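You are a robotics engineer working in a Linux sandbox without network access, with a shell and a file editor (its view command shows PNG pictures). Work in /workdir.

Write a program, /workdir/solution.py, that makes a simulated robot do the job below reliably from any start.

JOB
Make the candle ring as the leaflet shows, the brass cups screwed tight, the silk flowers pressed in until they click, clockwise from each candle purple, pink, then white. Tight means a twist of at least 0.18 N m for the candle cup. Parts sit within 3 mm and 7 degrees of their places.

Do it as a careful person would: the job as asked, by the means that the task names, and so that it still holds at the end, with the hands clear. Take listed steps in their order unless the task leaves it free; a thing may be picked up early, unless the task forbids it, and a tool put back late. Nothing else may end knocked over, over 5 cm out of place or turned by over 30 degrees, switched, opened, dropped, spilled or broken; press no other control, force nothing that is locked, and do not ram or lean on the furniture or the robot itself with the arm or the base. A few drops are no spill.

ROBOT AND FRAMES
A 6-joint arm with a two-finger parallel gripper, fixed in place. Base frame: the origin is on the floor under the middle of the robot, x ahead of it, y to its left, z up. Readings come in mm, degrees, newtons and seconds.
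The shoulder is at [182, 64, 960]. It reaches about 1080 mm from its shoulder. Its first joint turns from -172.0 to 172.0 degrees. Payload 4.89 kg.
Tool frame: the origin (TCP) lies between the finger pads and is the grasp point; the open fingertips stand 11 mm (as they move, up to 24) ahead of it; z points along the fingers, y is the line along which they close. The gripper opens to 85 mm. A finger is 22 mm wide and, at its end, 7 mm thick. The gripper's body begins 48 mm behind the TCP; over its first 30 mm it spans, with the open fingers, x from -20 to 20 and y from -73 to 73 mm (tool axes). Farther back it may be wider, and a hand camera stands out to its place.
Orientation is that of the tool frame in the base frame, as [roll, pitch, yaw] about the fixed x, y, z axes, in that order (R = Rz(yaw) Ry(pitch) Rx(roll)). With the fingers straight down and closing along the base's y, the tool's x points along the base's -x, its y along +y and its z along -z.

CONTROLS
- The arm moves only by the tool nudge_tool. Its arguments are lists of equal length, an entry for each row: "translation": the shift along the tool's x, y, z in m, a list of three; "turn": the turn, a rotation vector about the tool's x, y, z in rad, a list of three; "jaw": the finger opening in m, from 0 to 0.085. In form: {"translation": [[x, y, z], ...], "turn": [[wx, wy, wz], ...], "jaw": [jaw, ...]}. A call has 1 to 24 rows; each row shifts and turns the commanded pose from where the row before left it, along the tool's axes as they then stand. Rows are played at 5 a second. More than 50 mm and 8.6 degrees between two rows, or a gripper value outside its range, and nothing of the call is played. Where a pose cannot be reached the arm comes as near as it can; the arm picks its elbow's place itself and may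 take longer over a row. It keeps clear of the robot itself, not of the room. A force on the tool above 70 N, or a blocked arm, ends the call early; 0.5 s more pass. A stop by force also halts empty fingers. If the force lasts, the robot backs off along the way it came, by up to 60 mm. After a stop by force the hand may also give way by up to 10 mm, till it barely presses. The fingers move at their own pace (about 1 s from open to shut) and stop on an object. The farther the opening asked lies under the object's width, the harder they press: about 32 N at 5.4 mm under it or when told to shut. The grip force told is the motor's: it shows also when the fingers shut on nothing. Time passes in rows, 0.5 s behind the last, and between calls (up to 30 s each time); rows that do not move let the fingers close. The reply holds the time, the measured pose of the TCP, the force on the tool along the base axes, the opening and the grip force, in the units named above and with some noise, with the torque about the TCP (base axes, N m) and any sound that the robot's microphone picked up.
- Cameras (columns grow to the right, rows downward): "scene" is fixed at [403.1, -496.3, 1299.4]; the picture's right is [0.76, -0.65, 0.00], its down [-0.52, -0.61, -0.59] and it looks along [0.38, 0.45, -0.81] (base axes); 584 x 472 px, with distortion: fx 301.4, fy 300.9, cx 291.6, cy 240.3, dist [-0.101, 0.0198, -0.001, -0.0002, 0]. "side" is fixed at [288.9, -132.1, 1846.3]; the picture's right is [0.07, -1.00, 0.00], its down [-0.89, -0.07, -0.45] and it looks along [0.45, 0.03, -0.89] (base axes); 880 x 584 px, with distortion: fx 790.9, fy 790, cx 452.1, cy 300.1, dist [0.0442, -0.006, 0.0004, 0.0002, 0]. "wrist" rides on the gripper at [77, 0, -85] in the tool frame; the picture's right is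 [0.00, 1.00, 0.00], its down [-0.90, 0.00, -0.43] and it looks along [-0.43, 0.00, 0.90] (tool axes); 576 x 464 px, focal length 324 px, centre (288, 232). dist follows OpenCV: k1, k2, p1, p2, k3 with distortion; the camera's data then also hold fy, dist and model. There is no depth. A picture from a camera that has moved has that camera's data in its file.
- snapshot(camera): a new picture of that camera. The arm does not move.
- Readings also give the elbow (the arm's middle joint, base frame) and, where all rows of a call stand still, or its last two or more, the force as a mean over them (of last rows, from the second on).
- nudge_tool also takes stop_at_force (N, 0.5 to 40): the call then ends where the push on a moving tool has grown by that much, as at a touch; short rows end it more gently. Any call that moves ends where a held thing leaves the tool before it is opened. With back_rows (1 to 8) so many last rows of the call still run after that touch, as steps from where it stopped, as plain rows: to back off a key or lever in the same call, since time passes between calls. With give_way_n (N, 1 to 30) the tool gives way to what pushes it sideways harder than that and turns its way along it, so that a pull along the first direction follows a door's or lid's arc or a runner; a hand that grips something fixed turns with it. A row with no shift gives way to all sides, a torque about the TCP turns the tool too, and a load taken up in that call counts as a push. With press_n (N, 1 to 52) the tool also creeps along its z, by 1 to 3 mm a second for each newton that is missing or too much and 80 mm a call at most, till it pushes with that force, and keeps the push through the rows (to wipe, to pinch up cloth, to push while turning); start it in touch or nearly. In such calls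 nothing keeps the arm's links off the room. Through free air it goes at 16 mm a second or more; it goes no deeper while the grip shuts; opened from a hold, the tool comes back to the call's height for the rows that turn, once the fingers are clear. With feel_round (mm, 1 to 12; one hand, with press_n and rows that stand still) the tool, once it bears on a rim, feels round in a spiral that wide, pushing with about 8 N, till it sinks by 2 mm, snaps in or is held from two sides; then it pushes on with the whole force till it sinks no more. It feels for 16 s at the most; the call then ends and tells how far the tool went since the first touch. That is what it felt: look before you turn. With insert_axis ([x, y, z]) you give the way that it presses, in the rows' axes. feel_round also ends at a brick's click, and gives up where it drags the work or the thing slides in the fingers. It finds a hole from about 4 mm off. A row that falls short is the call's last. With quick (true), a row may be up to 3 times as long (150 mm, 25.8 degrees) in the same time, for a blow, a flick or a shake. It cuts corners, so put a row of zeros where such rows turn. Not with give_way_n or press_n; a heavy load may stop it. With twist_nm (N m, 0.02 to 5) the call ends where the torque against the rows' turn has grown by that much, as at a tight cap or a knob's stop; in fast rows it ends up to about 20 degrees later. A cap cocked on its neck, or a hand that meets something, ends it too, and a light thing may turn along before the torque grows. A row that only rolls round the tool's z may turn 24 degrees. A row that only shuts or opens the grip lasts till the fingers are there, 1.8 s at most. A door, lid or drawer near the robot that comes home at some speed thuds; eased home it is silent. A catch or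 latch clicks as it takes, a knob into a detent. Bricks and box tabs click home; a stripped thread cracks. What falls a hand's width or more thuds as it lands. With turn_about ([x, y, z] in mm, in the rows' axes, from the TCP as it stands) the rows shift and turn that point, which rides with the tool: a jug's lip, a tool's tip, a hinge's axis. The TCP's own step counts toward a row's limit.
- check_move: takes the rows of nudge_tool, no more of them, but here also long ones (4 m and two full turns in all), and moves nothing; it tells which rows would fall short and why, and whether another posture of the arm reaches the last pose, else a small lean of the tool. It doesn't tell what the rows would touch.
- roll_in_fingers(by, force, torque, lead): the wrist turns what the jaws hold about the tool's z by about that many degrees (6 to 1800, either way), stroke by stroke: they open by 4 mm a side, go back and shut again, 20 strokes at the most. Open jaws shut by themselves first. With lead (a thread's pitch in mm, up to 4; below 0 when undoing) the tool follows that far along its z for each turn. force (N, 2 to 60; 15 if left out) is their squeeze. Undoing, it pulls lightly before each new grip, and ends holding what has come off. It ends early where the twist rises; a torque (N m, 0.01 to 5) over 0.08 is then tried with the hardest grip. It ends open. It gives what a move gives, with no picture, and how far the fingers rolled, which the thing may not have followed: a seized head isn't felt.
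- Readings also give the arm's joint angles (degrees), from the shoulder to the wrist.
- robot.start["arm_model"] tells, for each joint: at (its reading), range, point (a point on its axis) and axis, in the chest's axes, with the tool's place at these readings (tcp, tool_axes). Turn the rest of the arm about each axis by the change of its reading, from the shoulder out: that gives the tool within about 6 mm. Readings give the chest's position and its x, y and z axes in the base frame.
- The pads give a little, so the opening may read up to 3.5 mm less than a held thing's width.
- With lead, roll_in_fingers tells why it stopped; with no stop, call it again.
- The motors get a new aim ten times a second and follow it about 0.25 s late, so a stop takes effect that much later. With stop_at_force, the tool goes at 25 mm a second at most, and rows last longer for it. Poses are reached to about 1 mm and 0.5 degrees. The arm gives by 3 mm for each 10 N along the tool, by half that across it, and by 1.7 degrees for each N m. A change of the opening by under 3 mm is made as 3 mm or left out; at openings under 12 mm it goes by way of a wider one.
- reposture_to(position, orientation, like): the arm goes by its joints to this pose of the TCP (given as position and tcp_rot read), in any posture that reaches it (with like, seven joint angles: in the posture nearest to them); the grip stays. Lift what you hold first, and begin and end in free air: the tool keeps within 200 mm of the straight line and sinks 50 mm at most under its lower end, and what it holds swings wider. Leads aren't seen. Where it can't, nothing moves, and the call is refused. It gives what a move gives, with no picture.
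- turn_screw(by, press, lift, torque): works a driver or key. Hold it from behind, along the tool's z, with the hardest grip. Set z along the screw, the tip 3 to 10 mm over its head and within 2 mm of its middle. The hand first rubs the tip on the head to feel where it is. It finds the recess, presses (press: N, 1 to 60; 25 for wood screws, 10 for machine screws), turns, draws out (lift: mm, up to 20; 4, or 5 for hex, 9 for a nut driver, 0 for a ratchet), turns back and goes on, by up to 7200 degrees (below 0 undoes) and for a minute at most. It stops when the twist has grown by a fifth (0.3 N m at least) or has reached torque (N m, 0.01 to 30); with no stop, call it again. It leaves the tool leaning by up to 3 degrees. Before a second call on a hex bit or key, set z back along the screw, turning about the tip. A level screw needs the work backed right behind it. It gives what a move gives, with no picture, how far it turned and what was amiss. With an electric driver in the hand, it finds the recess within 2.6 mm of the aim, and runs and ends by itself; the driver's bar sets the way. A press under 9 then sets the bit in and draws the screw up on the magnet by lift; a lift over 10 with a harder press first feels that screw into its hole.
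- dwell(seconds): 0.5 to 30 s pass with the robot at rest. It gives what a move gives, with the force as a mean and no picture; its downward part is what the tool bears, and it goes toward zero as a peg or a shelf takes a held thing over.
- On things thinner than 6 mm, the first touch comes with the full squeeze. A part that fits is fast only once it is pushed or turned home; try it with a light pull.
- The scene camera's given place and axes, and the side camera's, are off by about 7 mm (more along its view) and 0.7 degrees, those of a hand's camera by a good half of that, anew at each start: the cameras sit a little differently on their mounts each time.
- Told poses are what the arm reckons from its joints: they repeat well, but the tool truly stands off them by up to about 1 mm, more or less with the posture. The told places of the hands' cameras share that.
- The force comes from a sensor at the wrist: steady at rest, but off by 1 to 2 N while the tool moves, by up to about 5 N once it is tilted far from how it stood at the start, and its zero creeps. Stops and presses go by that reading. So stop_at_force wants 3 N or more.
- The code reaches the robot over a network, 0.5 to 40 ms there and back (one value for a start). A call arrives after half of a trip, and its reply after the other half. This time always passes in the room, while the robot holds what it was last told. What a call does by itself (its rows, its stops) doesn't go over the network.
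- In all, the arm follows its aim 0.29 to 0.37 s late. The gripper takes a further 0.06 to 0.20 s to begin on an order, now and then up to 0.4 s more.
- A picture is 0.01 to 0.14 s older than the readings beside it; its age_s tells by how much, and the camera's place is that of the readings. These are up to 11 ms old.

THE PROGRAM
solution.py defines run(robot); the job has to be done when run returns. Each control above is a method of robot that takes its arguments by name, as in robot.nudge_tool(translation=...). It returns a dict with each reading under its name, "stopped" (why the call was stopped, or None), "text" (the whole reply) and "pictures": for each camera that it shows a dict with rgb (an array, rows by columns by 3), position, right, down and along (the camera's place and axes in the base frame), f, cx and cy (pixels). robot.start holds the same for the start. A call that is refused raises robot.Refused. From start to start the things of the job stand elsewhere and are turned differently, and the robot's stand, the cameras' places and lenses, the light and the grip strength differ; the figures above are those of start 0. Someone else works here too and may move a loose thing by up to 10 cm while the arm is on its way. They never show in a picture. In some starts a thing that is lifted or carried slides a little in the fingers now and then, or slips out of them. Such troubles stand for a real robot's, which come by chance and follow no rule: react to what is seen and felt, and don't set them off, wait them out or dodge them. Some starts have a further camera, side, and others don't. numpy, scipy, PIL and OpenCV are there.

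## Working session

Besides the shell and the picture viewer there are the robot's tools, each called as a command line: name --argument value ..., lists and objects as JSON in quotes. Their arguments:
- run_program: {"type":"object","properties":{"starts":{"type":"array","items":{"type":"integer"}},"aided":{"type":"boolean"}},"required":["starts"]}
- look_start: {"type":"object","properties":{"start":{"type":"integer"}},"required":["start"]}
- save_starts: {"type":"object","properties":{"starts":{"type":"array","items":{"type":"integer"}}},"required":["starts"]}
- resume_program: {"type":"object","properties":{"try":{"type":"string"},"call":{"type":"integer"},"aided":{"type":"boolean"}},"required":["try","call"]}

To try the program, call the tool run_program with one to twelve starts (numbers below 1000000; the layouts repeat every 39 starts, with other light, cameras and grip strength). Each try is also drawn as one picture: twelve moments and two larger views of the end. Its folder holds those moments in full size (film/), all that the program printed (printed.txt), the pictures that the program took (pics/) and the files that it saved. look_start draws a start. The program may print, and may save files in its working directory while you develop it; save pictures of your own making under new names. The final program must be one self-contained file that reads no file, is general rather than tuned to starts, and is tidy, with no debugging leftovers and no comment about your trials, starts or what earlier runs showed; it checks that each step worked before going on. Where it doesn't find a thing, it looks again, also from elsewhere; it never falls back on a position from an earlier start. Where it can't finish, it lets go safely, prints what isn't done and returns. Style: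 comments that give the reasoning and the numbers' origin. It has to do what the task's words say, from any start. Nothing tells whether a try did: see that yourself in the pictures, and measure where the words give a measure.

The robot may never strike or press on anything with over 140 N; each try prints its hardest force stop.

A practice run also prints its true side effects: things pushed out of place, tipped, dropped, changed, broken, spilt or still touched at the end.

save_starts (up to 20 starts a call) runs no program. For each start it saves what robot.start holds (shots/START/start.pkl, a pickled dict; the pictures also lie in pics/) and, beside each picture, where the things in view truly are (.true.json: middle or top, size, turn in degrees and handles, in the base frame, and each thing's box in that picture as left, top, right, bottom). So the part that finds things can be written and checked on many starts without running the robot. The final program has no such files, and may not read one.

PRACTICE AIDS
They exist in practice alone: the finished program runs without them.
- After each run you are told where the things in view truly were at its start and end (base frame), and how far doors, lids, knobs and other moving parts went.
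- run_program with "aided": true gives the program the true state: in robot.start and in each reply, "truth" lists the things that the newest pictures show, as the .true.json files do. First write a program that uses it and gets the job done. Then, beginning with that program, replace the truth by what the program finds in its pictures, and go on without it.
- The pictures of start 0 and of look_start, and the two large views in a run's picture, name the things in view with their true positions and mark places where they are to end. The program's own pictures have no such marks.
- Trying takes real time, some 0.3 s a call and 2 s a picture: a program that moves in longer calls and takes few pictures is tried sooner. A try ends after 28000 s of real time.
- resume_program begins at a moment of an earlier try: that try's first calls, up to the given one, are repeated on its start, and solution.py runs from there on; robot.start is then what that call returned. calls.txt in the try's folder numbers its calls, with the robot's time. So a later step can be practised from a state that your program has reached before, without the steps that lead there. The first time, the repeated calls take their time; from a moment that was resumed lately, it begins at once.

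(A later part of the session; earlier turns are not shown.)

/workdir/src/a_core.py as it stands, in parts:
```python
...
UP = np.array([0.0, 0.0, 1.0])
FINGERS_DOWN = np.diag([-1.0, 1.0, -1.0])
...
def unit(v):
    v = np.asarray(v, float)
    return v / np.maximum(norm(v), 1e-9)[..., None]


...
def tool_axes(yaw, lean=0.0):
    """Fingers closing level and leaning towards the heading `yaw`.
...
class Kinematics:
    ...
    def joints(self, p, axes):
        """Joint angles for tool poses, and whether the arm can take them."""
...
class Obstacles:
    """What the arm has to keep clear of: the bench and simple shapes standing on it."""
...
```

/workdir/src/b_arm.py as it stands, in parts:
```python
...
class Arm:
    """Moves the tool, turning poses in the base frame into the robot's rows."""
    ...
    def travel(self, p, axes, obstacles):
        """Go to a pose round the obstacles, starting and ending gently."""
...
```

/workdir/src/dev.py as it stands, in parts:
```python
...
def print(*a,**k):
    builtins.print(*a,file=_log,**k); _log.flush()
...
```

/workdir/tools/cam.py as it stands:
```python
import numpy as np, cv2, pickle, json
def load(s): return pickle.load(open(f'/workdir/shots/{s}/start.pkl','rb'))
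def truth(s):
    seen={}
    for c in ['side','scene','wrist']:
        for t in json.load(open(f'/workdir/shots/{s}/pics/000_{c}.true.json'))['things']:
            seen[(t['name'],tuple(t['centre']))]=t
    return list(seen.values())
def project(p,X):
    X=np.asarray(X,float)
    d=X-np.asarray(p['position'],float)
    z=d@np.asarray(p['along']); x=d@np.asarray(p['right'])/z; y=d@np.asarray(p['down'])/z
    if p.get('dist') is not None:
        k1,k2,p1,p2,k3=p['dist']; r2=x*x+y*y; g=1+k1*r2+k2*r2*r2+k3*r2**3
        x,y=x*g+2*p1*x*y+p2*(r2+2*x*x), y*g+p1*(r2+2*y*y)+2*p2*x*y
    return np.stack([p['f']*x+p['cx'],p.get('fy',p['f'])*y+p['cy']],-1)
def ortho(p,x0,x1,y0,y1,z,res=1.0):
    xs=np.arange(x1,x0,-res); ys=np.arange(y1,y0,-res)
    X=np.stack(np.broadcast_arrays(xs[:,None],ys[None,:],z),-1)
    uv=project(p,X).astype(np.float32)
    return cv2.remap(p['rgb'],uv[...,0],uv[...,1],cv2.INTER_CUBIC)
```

View /workdir/v/a.png

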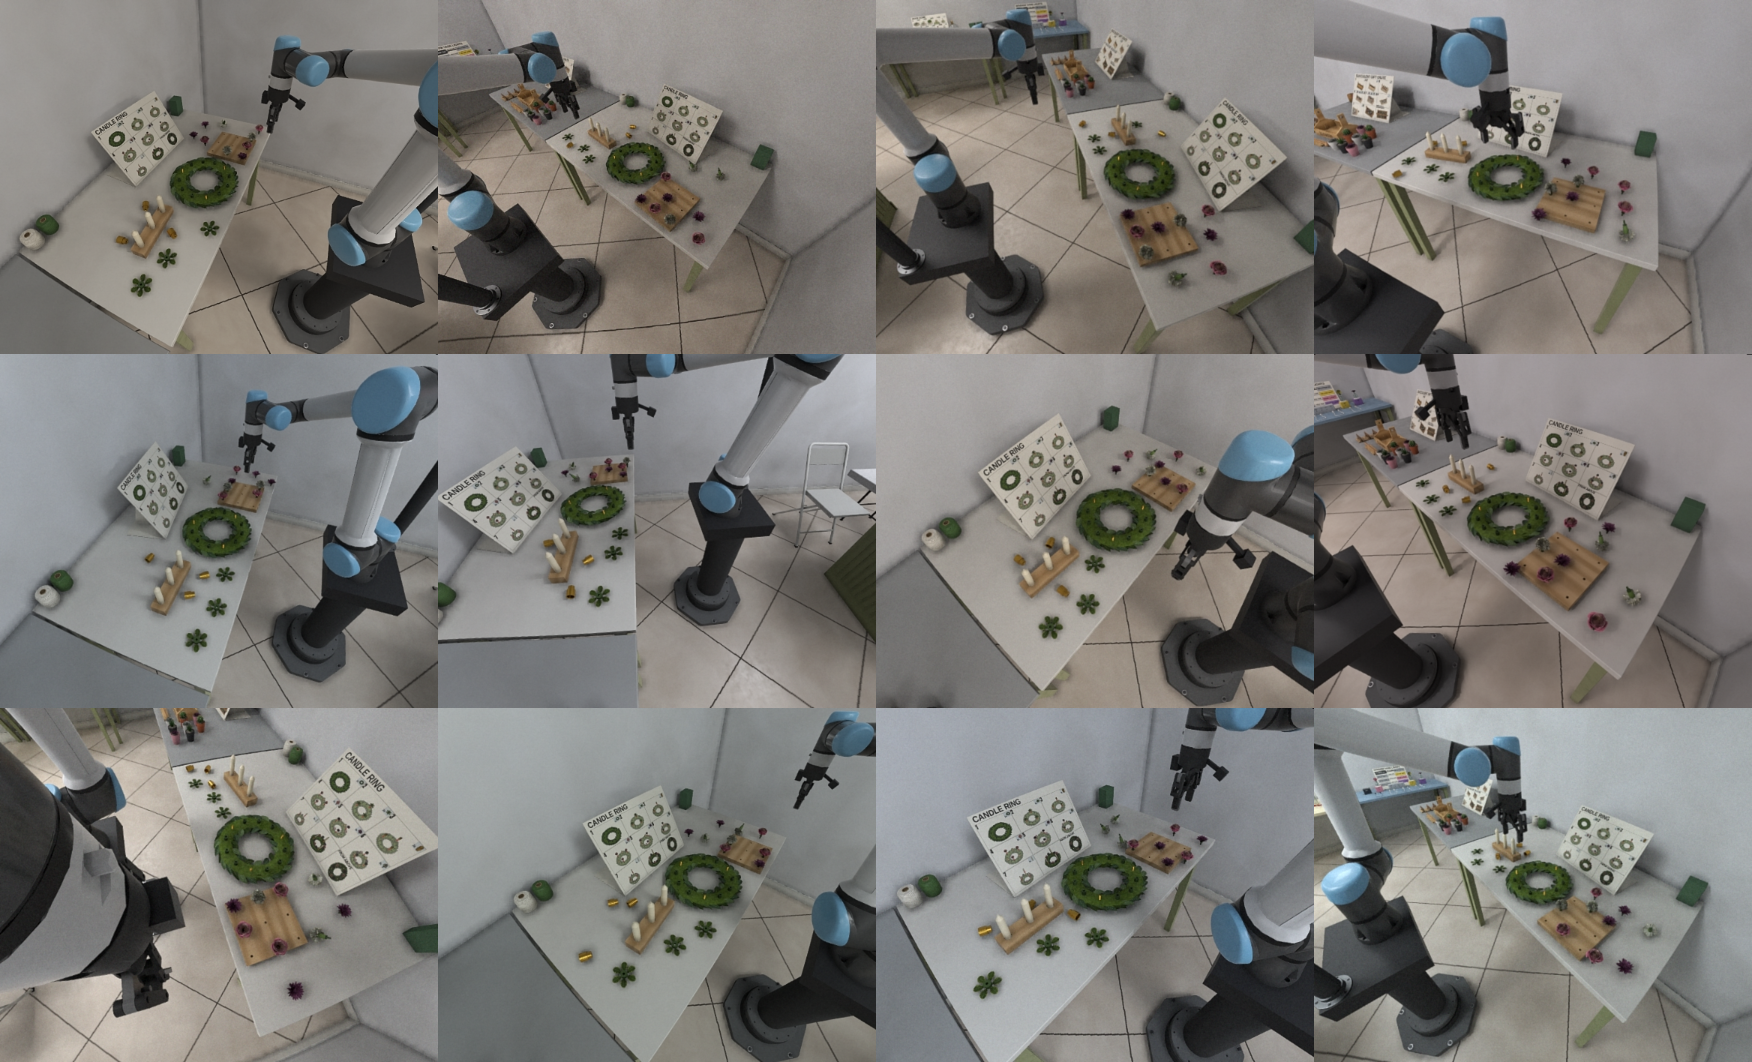

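```bash
cd /workdir && cat > /tmp/t.py <<'EOF'
import sys; sys.path.insert(0,'/workdir/tools')
from cam import *
import glob
np.set_printoptions(precision=3,suppress=True,linewidth=200)
for f in sorted(glob.glob('runs/009_start0/*.pkl'))+sorted(glob.glob('runs/007_start0/*.pkl'))[:8]:
    p=pickle.load(open(f,'rb')); R=p['R']
    print(f[-14:],R.T@(np.array(p['position'])-p['tcp']),R.T@p['along'],R.T@p['right'],p['age_s'])
EOF
python /tmp/t.py
```

```text
start0/h14.pkl [ 77.189   0.506 -84.12 ] [-0.43   0.001  0.903] [-0.001  1.    -0.001] 0.092
start0/h19.pkl [ 77.454   0.319 -84.368] [-0.43  -0.     0.903] [-0.001  1.    -0.   ] 0.096
_start0/h4.pkl [ 77.208   0.334 -84.415] [-0.429 -0.     0.903] [-0.001  1.     0.   ] 0.109
_start0/h9.pkl [ 77.054   0.439 -84.462] [-0.43   0.001  0.903] [-0.001  1.    -0.002] 0.085
t0/lay_-50.pkl [ 76.961  -0.699 -84.671] [-0.43  -0.001  0.903] [-0.001  1.     0.001] 0.1
rt0/lay_40.pkl [ 77.578   0.104 -84.6  ] [-0.43   0.     0.903] [-0.  1. -0.] 0.101
_start0/w0.pkl [ 76.91    0.31  -84.524] [-0.431 -0.001  0.903] [-0.001  1.     0.   ] 0.11
_start0/w1.pkl [ 77.245   0.669 -84.475] [-0.43   0.     0.903] [-0.  1. -0.] 0.116
_start0/w2.pkl [ 76.064  -0.289 -84.219] [-0.43   0.     0.903] [-0.     1.    -0.001] 0.096
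_start0/w3.pkl [ 76.211  -0.288 -84.087] [-0.431  0.     0.902] [-0.  1. -0.] 0.108
_start0/w4.pkl [ 76.531  -0.353 -84.569] [-0.43  -0.001  0.903] [-0.     1.     0.001] 0.099
_start0/w5.pkl [ 76.423  -0.524 -84.825] [-0.43   0.     0.903] [-0.001  1.    -0.001] 0.102
_start0/w6.pkl [ 76.739  -0.537 -85.024] [-0.431  0.001  0.902] [-0.001  1.    -0.001] 0.086
_start0/w7.pkl [ 77.182  -0.543 -84.776] [-0.43  -0.001  0.903] [0.    1.    0.001] 0.116
_start0/w8.pkl [ 77.029  -0.68  -84.982] [-0.43   0.     0.903] [0. 1. 0.] 0.112
_start0/w9.pkl [ 77.423  -0.449 -84.883] [-0.431 -0.     0.902] [0.001 1.    0.001] 0.085
tart0/can0.pkl [ 77.452   0.144 -84.736] [-0.43  -0.001  0.903] [-0.002  1.     0.001] 0.113
tart0/can1.pkl [ 77.548  -0.2   -84.665] [-0.43  -0.001  0.903] [-0.001  1.     0.001] 0.089
tart0/can2.pkl [ 77.352   0.1   -84.735] [-0.431 -0.001  0.902] [-0.001  1.     0.001] 0.114
tart0/cup0.pkl [ 77.118  -0.094 -85.251] [-0.43  -0.002  0.903] [-0.001  1.     0.002] 0.086
tart0/cup1.pkl [ 77.266  -0.094 -85.116] [-0.431 -0.001  0.902] [-0.001  1.     0.001] 0.116
tart0/cup2.pkl [ 77.11    0.725 -84.364] [-0.43   0.     0.903] [-0.001  1.    -0.001] 0.086
tart0/cup3.pkl [ 77.348  -0.235 -84.865] [-0.43   0.     0.903] [-0.     1.    -0.001] 0.098
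tart0/cup4.pkl [ 77.505  -0.344 -84.77 ] [-0.431 -0.001  0.902] [-0.001  1.    -0.   ] 0.086
```

```bash
cd /workdir && cat > /tmp/t.py <<'EOF'
import sys; sys.path.insert(0,'/workdir/tools')
from cam import *
import glob
np.set_printoptions(precision=2,suppress=True,linewidth=200)
for run in ('009','007','004','005'):
    P=[pickle.load(open(f,'rb')) for f in sorted(glob.glob(f'runs/{run}_start0/*.pkl'))]
    P=[p for p in P if 'R' in p and p['rgb'].shape[0]==464]
    A=np.vstack([np.c_[p['R'],np.eye(3)] for p in P]); b=np.concatenate([np.array(p['position'])-p['tcp'] for p in P])
    x=np.linalg.lstsq(A,b,rcond=None)[0]; r=(A@x-b).reshape(-1,3); print(run,len(P),x,r.std(0),np.abs(r).max(0))
EOF
python /tmp/t.py
```

```text
009 16 [ 76.82  -0.03 -84.61  -0.59  -0.27   0.07] [0.11 0.19 0.14] [0.27 0.3  0.27]
007 10 [ 76.81   0.19 -84.59  -0.61  -0.32   0.16] [0.07 0.15 0.08] [0.13 0.27 0.16]
004 11 [ 76.84  -0.08 -95.85  -0.59  -0.28 -11.15] [0.1  0.1  0.08] [0.24 0.26 0.25]
005 11 [ 76.82  -0.11 -80.8   -0.62  -0.15   3.91] [0.13 0.16 0.15] [0.31 0.32 0.33]
```

```bash
cd /workdir
cat > src/e8.py <<'EOF'
def run(robot):
    a=Arm(robot); o=Obstacles(740.); out=[]
    truth=list(robot.start['truth']); st=robot.start['pictures']['wrist']
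    place=a.axes.T@(st['position']-a.p); frame=a.axes.T@np.c_[st['right'],st['down'],st['along']]
    ring=np.array([t for t in truth if 'ring' in t['name']][0]['centre'],float); ring[2]=740
    o.blocks.append((ring,0.,np.array([400,700]),880))
    def shot(tag,p,R):
        inward=unit((a.kinematics.base-p)*[1,1,0])
        for k in range(20):
            if a.kinematics.joints(p+k*15*inward,R)[1]: break
        a.travel(p+k*15*inward,R,o)
        rep=robot.snapshot(camera='wrist'); truth.extend(rep.get('truth') or [])
        out.append(dict(tag=tag,rgb=rep['pictures']['wrist']['rgb'],p=a.p.copy(),axes=a.axes.copy(),width=a.width,cam={k:v for k,v in rep['pictures']['wrist'].items() if k!='rgb'}))
    shot('first',a.kinematics.base+[330,0,260],FINGERS_DOWN)
    R=tool_axes(0,-6)
    for y in (-440,-220,0,220,440): shot('near',ring+[-330,y,430]-R@place,R)
    R=tool_axes(0,0)
    for y in (390,130,-130,-390): shot('far',ring+[-110,y,340]-R@place,R)
    o.blocks=[(ring,0.,np.array([400,700]),800)]
    aim=frame@unit([0,-0.28,1])
    for yaw,lean,d in ((0,-15,290),(90,-25,280),(180,-45,290),(-90,-25,280)):
        R=tool_axes(yaw,lean); shot('ring',ring+38*UP-R@(place+d*aim),R)
    seen={(t['name'],tuple(t['centre'])):t for t in truth}
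    pickle.dump(dict(views=out,truth=list(seen.values()),place=place,frame=frame),open('data.pkl','wb'))
EOF
cat src/a_core.py src/b_arm.py src/c_plan.py src/dev.py src/e8.py > solution.py
```

```text
(no output)
```

run_program --starts '[1,2,3,7]' --aided true

```text
start 1: the program ran to its end; ended at 45 s after 29 calls; force stops 0; side effects: none; picture: runs/010_start1/film.png
truly, at the start (base frame, mm): moss ring middle [736.0, -116.0, 761.0], turned -91.0 degrees; leaf collar middle [607.0, 103.0, 746.0], turned -90.0 degrees; dinner candle middle [796.0, 277.0, 811.0], turned -86.0 degrees; leaf collar middle [697.0, 274.0, 746.0], turned -70.0 degrees; dinner candle middle [801.0, 198.0, 811.0], turned -86.0 degrees; leaf collar middle [724.0, 390.0, 746.0], turned -5.0 degrees; dinner candle middle [806.0, 118.0, 811.0], turned -86.0 degrees; candle cup middle [899.0, 116.0, 754.0], turned 124.0 degrees; candle cup middle [884.0, 286.0, 754.0], turned -170.0 degrees; candle cup middle [726.0, 184.0, 754.0], turned 151.0 degrees; silk chrysanthemum middle [622.0, -322.0, 767.0], turned -90.0 degrees; silk chrysanthemum middle [942.0, -406.0, 761.0], turned -98.0 degrees; silk chrysanthemum middle [929.0, -535.0, 761.0], turned -164.0 degrees; silk rose middle [622.0, -406.0, 777.0], turned -90.0 degrees; silk rose middle [607.0, -597.0, 771.0], turned 30.0 degrees; silk rose middle [851.0, -369.0, 771.0], turned 60.0 degrees
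truly, at the end (base frame, mm): moss ring middle [736.0, -116.0, 761.0], turned -91.0 degrees; leaf collar middle [607.0, 103.0, 746.0], turned -90.0 degrees; dinner candle middle [796.0, 277.0, 811.0], turned -86.0 degrees; leaf collar middle [697.0, 274.0, 746.0], turned -70.0 degrees; dinner candle middle [801.0, 198.0, 811.0], turned -86.0 degrees; leaf collar middle [724.0, 390.0, 746.0], turned -5.0 degrees; dinner candle middle [806.0, 118.0, 811.0], turned -86.0 degrees; candle cup middle [899.0, 116.0, 754.0], turned 124.0 degrees; candle cup middle [884.0, 286.0, 754.0], turned -170.0 degrees; candle cup middle [726.0, 184.0, 754.0], turned 151.0 degrees; silk chrysanthemum middle [622.0, -322.0, 767.0], turned -90.0 degrees; silk chrysanthemum middle [942.0, -406.0, 761.0], turned -98.0 degrees; silk chrysanthemum middle [929.0, -535.0, 761.0], turned -164.0 degrees; silk rose middle [622.0, -406.0, 777.0], turned -90.0 degrees; silk rose middle [607.0, -597.0, 771.0], turned 30.0 degrees; silk rose middle [851.0, -369.0, 771.0], turned 60.0 degrees

start 2: the program crashed; ended at 34 s after 24 calls; force stops 0; side effects: none; picture: runs/010_start2/film.png
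truly, at the start (base frame, mm): moss ring middle [594.0, -99.0, 761.0], turned -89.0 degrees; leaf collar middle [581.0, 402.0, 746.0], turned -173.0 degrees; dinner candle middle [633.0, 282.0, 811.0], turned -88.0 degrees; leaf collar middle [726.0, 205.0, 746.0], turned -3.0 degrees; dinner candle middle [636.0, 202.0, 811.0], turned -88.0 degrees; leaf collar middle [489.0, 248.0, 746.0], turned -2.0 degrees; dinner candle middle [639.0, 122.0, 811.0], turned -88.0 degrees; candle cup middle [693.0, 415.0, 754.0], turned -100.0 degrees; candle cup middle [529.0, 175.0, 754.0], turned -3.0 degrees; candle cup middle [493.0, 345.0, 754.0], turned -28.0 degrees; silk chrysanthemum middle [458.0, -322.0, 767.0], turned -88.0 degrees; silk chrysanthemum middle [469.0, -604.0, 761.0], turned 39.0 degrees; silk chrysanthemum middle [579.0, -612.0, 761.0], turned -103.0 degrees; silk rose middle [461.0, -405.0, 777.0], turned -88.0 degrees; silk rose middle [694.0, -565.0, 771.0], turned -119.0 degrees; silk rose middle [750.0, -374.0, 771.0], turned 124.0 degrees
truly, at the end (base frame, mm): moss ring middle [594.0, -99.0, 761.0], turned -89.0 degrees; leaf collar middle [581.0, 402.0, 746.0], turned -173.0 degrees; dinner candle middle [633.0, 282.0, 811.0], turned -88.0 degrees; leaf collar middle [726.0, 205.0, 746.0], turned -3.0 degrees; dinner candle middle [636.0, 202.0, 811.0], turned -88.0 degrees; leaf collar middle [489.0, 248.0, 746.0], turned -2.0 degrees; dinner candle middle [639.0, 122.0, 811.0], turned -88.0 degrees; candle cup middle [693.0, 415.0, 754.0], turned -100.0 degrees; candle cup middle [529.0, 175.0, 754.0], turned -3.0 degrees; candle cup middle [493.0, 345.0, 754.0], turned -28.0 degrees; silk chrysanthemum middle [458.0, -322.0,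 767.0], turned -88.0 degrees; silk chrysanthemum middle [469.0, -604.0, 761.0], turned 39.0 degrees; silk chrysanthemum middle [579.0, -612.0, 761.0], turned -103.0 degrees; silk rose middle [461.0, -405.0, 777.0], turned -88.0 degrees; silk rose middle [694.0, -565.0, 771.0], turned -119.0 degrees; silk rose middle [750.0, -374.0, 771.0], turned 124.0 degrees
Traceback (most recent call last):
  File "solution.py", line 578, in run
    R=tool_axes(yaw,lean); shot('ring',ring+38*UP-R@(place+d*aim),R)
                           ~~~~^^^^^^^^^^^^^^^^^^^^^^^^^^^^^^^^^^^^^
  File "solution.py", line 567, in shot
    a.travel(p+k*15*inward,R,o)
    ~~~~~~~~^^^^^^^^^^^^^^^^^^^
  File "solution.py", line 347, in travel
    trace = self.route(goal, obstacles)
  File "solution.py", line 339, in route
    raise Trouble("no free way for the arm")
<run_path>.Trouble: no free way for the arm

start 3: the program ran to its end; ended at 45 s after 29 calls; force stops 0; side effects: none; picture: runs/010_start3/film.png
truly, at the start (base frame, mm): moss ring middle [768.0, -7.0, 761.0], turned -88.0 degrees; leaf collar middle [611.0, 207.0, 746.0], turned -93.0 degrees; dinner candle middle [792.0, 370.0, 811.0], turned -92.0 degrees; leaf collar middle [899.0, 286.0, 746.0], turned 56.0 degrees; dinner candle middle [789.0, 290.0, 811.0], turned -92.0 degrees; leaf collar middle [619.0, 384.0, 746.0], turned 1.0 degrees; dinner candle middle [787.0, 211.0, 811.0], turned -92.0 degrees; candle cup middle [702.0, 196.0, 754.0], turned -156.0 degrees; candle cup middle [599.0, 515.0, 754.0], turned 179.0 degrees; candle cup middle [680.0, 309.0, 754.0], turned -151.0 degrees; silk chrysanthemum middle [622.0, -223.0, 767.0], turned -90.0 degrees; silk chrysanthemum middle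 [692.0, -519.0, 761.0], turned 116.0 degrees; silk chrysanthemum middle [907.0, -379.0, 761.0], turned -172.0 degrees; silk rose middle [622.0, -306.0, 777.0], turned -90.0 degrees; silk rose middle [594.0, -470.0, 771.0], turned -64.0 degrees; silk rose middle [865.0, -266.0, 771.0], turned 106.0 degrees
truly, at the end (base frame, mm): moss ring middle [768.0, -7.0, 761.0], turned -88.0 degrees; leaf collar middle [611.0, 207.0, 746.0], turned -93.0 degrees; dinner candle middle [792.0, 370.0, 811.0], turned -92.0 degrees; leaf collar middle [899.0, 286.0, 746.0], turned 56.0 degrees; dinner candle middle [789.0, 290.0, 811.0], turned -92.0 degrees; leaf collar middle [619.0, 384.0, 746.0], turned 1.0 degrees; dinner candle middle [787.0, 211.0, 811.0], turned -92.0 degrees; candle cup middle [702.0, 196.0, 754.0], turned -156.0 degrees; candle cup middle [599.0, 515.0, 754.0], turned 179.0 degrees; candle cup middle [680.0, 309.0, 754.0], turned -151.0 degrees; silk chrysanthemum middle [622.0, -223.0, 767.0], turned -90.0 degrees; silk chrysanthemum middle [692.0, -519.0, 761.0], turned 116.0 degrees; silk chrysanthemum middle [907.0, -379.0, 761.0], turned -172.0 degrees; silk rose middle [622.0, -306.0, 777.0], turned -90.0 degrees; silk rose middle [594.0, -470.0, 771.0], turned -64.0 degrees; silk rose middle [865.0, -266.0, 771.0], turned 106.0 degrees

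start 7: the program ran to its end; ended at 45 s after 29 calls; force stops 0; side effects: none; picture: runs/010_start7/film.png
truly, at the start (base frame, mm): moss ring middle [798.0, 40.0, 761.0], turned -88.0 degrees; leaf collar middle [678.0, 250.0, 746.0], turned -90.0 degrees; dinner candle middle [843.0, 440.0, 811.0], turned -90.0 degrees; leaf collar middle [682.0, 355.0, 746.0], turned 64.0 degrees; dinner candle middle [843.0, 360.0, 811.0], turned -90.0 degrees; leaf collar middle [946.0, 411.0, 746.0], turned -177.0 degrees; dinner candle middle [843.0, 280.0, 811.0], turned -90.0 degrees; candle cup middle [653.0, 498.0, 754.0], turned -139.0 degrees; candle cup middle [777.0, 350.0, 754.0], turned 152.0 degrees; candle cup middle [1034.0, 273.0, 754.0], turned -65.0 degrees; silk chrysanthemum middle [653.0, -177.0, 767.0], turned -92.0 degrees; silk chrysanthemum middle [733.0, -261.0, 767.0], turned -92.0 degrees; silk chrysanthemum middle [895.0, -344.0, 761.0], turned 120.0 degrees; silk rose middle [651.0, -260.0, 777.0], turned -92.0 degrees; silk rose middle [841.0, -459.0, 771.0], turned 39.0 degrees; silk rose middle [941.0, -256.0, 771.0], turned -71.0 degrees
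truly, at the end (base frame, mm): moss ring middle [798.0, 40.0, 761.0], turned -88.0 degrees; leaf collar middle [678.0, 250.0, 746.0], turned -90.0 degrees; dinner candle middle [843.0, 440.0, 811.0], turned -90.0 degrees; leaf collar middle [682.0, 355.0, 746.0], turned 64.0 degrees; dinner candle middle [843.0, 360.0, 811.0], turned -90.0 degrees; leaf collar middle [946.0, 411.0, 746.0], turned -177.0 degrees; dinner candle middle [843.0, 280.0, 811.0], turned -90.0 degrees; candle cup middle [653.0, 498.0, 754.0], turned -139.0 degrees; candle cup middle [777.0, 350.0, 754.0], turned 152.0 degrees; candle cup middle [1034.0, 273.0, 754.0], turned -65.0 degrees; silk chrysanthemum middle [653.0, -177.0, 767.0], turned -92.0 degrees; silk chrysanthemum middle [733.0, -261.0, 767.0], turned -92.0 degrees; silk chrysanthemum middle [895.0, -344.0, 761.0], turned 120.0 degrees; silk rose middle [651.0, -260.0, 777.0], turned -92.0 degrees; silk rose middle [841.0, -459.0, 771.0], turned 39.0 degrees; silk rose middle [941.0, -256.0, 771.0], turned -71.0 degrees
```

```bash
cd /workdir && cat > /tmp/t.py <<'EOF'
import pickle,cv2,numpy as np,sys
d=pickle.load(open(sys.argv[1],'rb'))
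ims=[cv2.resize(v['rgb'],None,fx=.68,fy=.68,interpolation=cv2.INTER_AREA) for v in d['views']]
while len(ims)%5: ims.append(ims[0]*0)
cv2.imwrite('v/a.png',np.vstack([np.hstack(ims[i:i+5]) for i in range(0,len(ims),5)])[:,:,::-1])
EOF
python /tmp/t.py runs/010_start7/data.pkl
```

```text
(no output)
```

View /workdir/v/a.png

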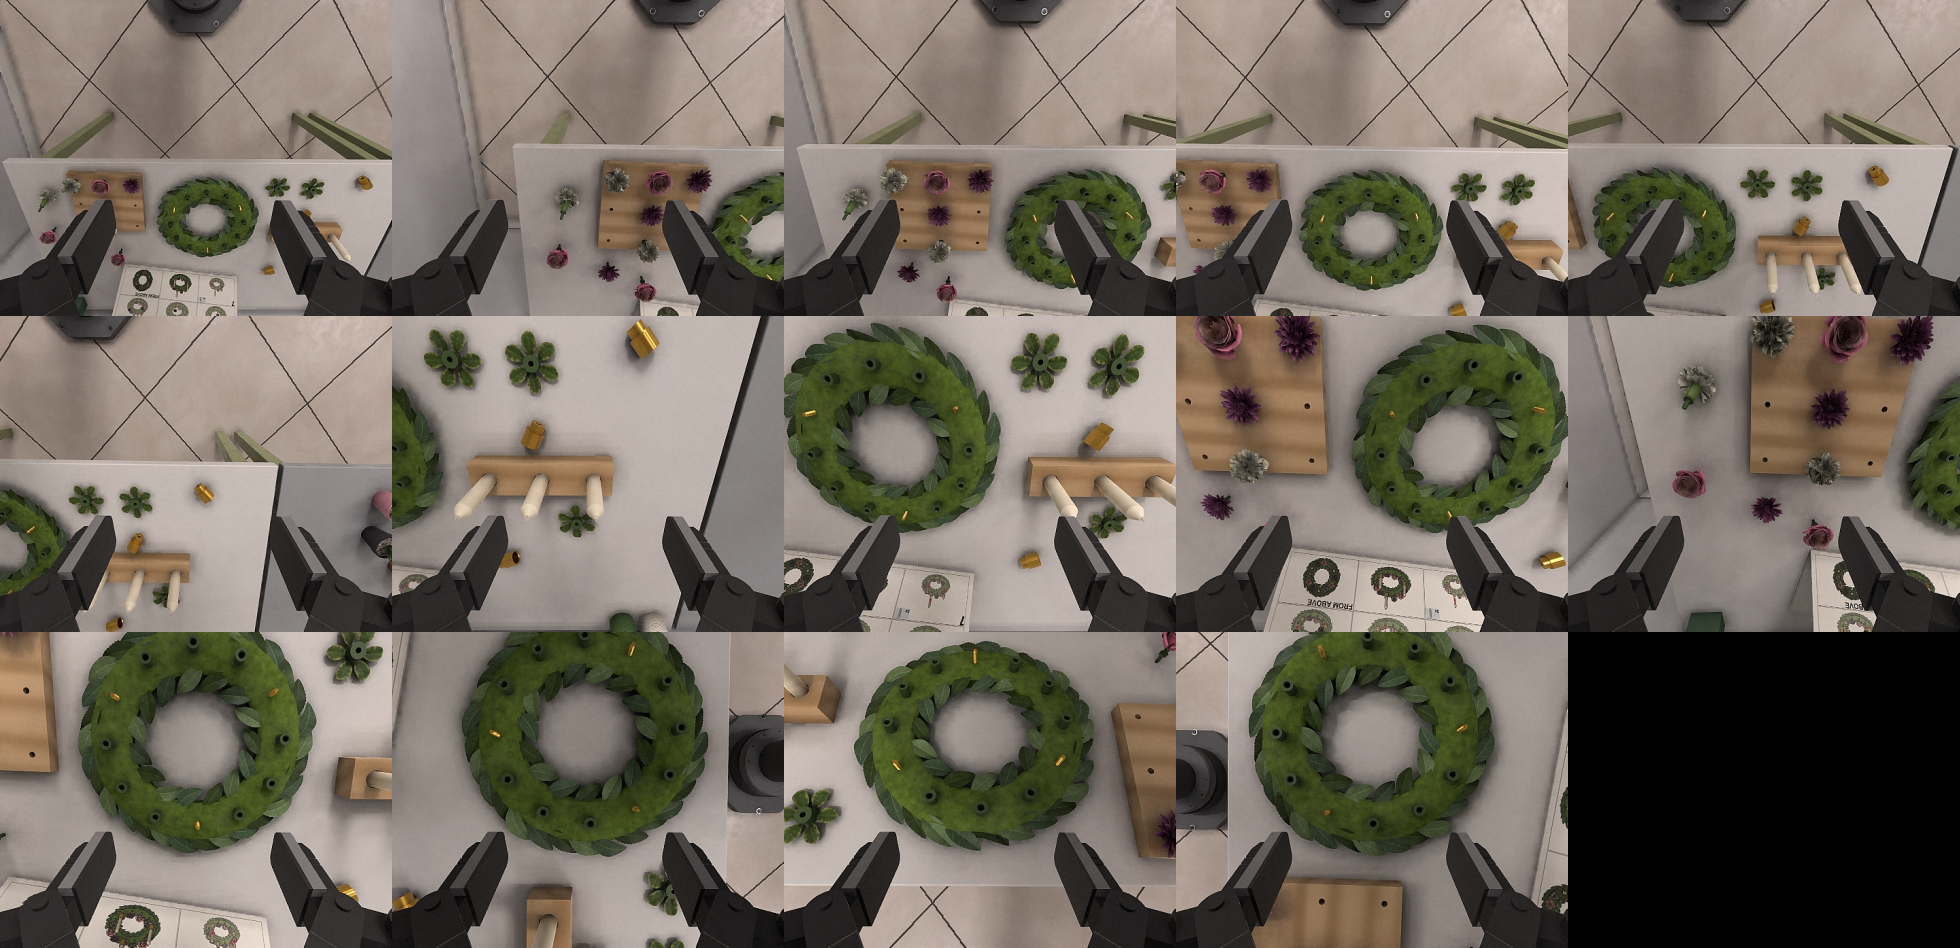

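```bash
cd /workdir
python - <<'EOF'
s=open('src/e8.py').read()
s=s.replace("shot('first',a.kinematics.base+[330,0,260],FINGERS_DOWN)","shot('first',a.kinematics.base+[430,0,280],tool_axes(0,15))")
s=s.replace("R=tool_axes(0,-6)","R=tool_axes(0,8)").replace("ring+[-330,y,430]","ring+[-230,y,460]")
s=s.replace("R=tool_axes(0,0)","R=tool_axes(0,32)").replace("ring+[-110,y,340]","ring+[-130,y,370]")
s=s.replace("((0,-15,290),(90,-25,280),(180,-45,290),(-90,-25,280))","((0,5,290),(90,-5,280),(180,-30,290),(-90,-5,280))").replace("unit([0,-0.28,1])","unit([0,-0.2,1])")
s=s.replace("        a.travel(p+k*15*inward,R,o)\n","        try: a.travel(p+k*15*inward,R,o)\n        except Trouble as e: print(tag,e); return\n")
open('src/e8.py','w').write(s)
EOF
cat src/a_core.py src/b_arm.py src/c_plan.py src/dev.py src/e8.py > solution.py
```

```text
(no output)
```

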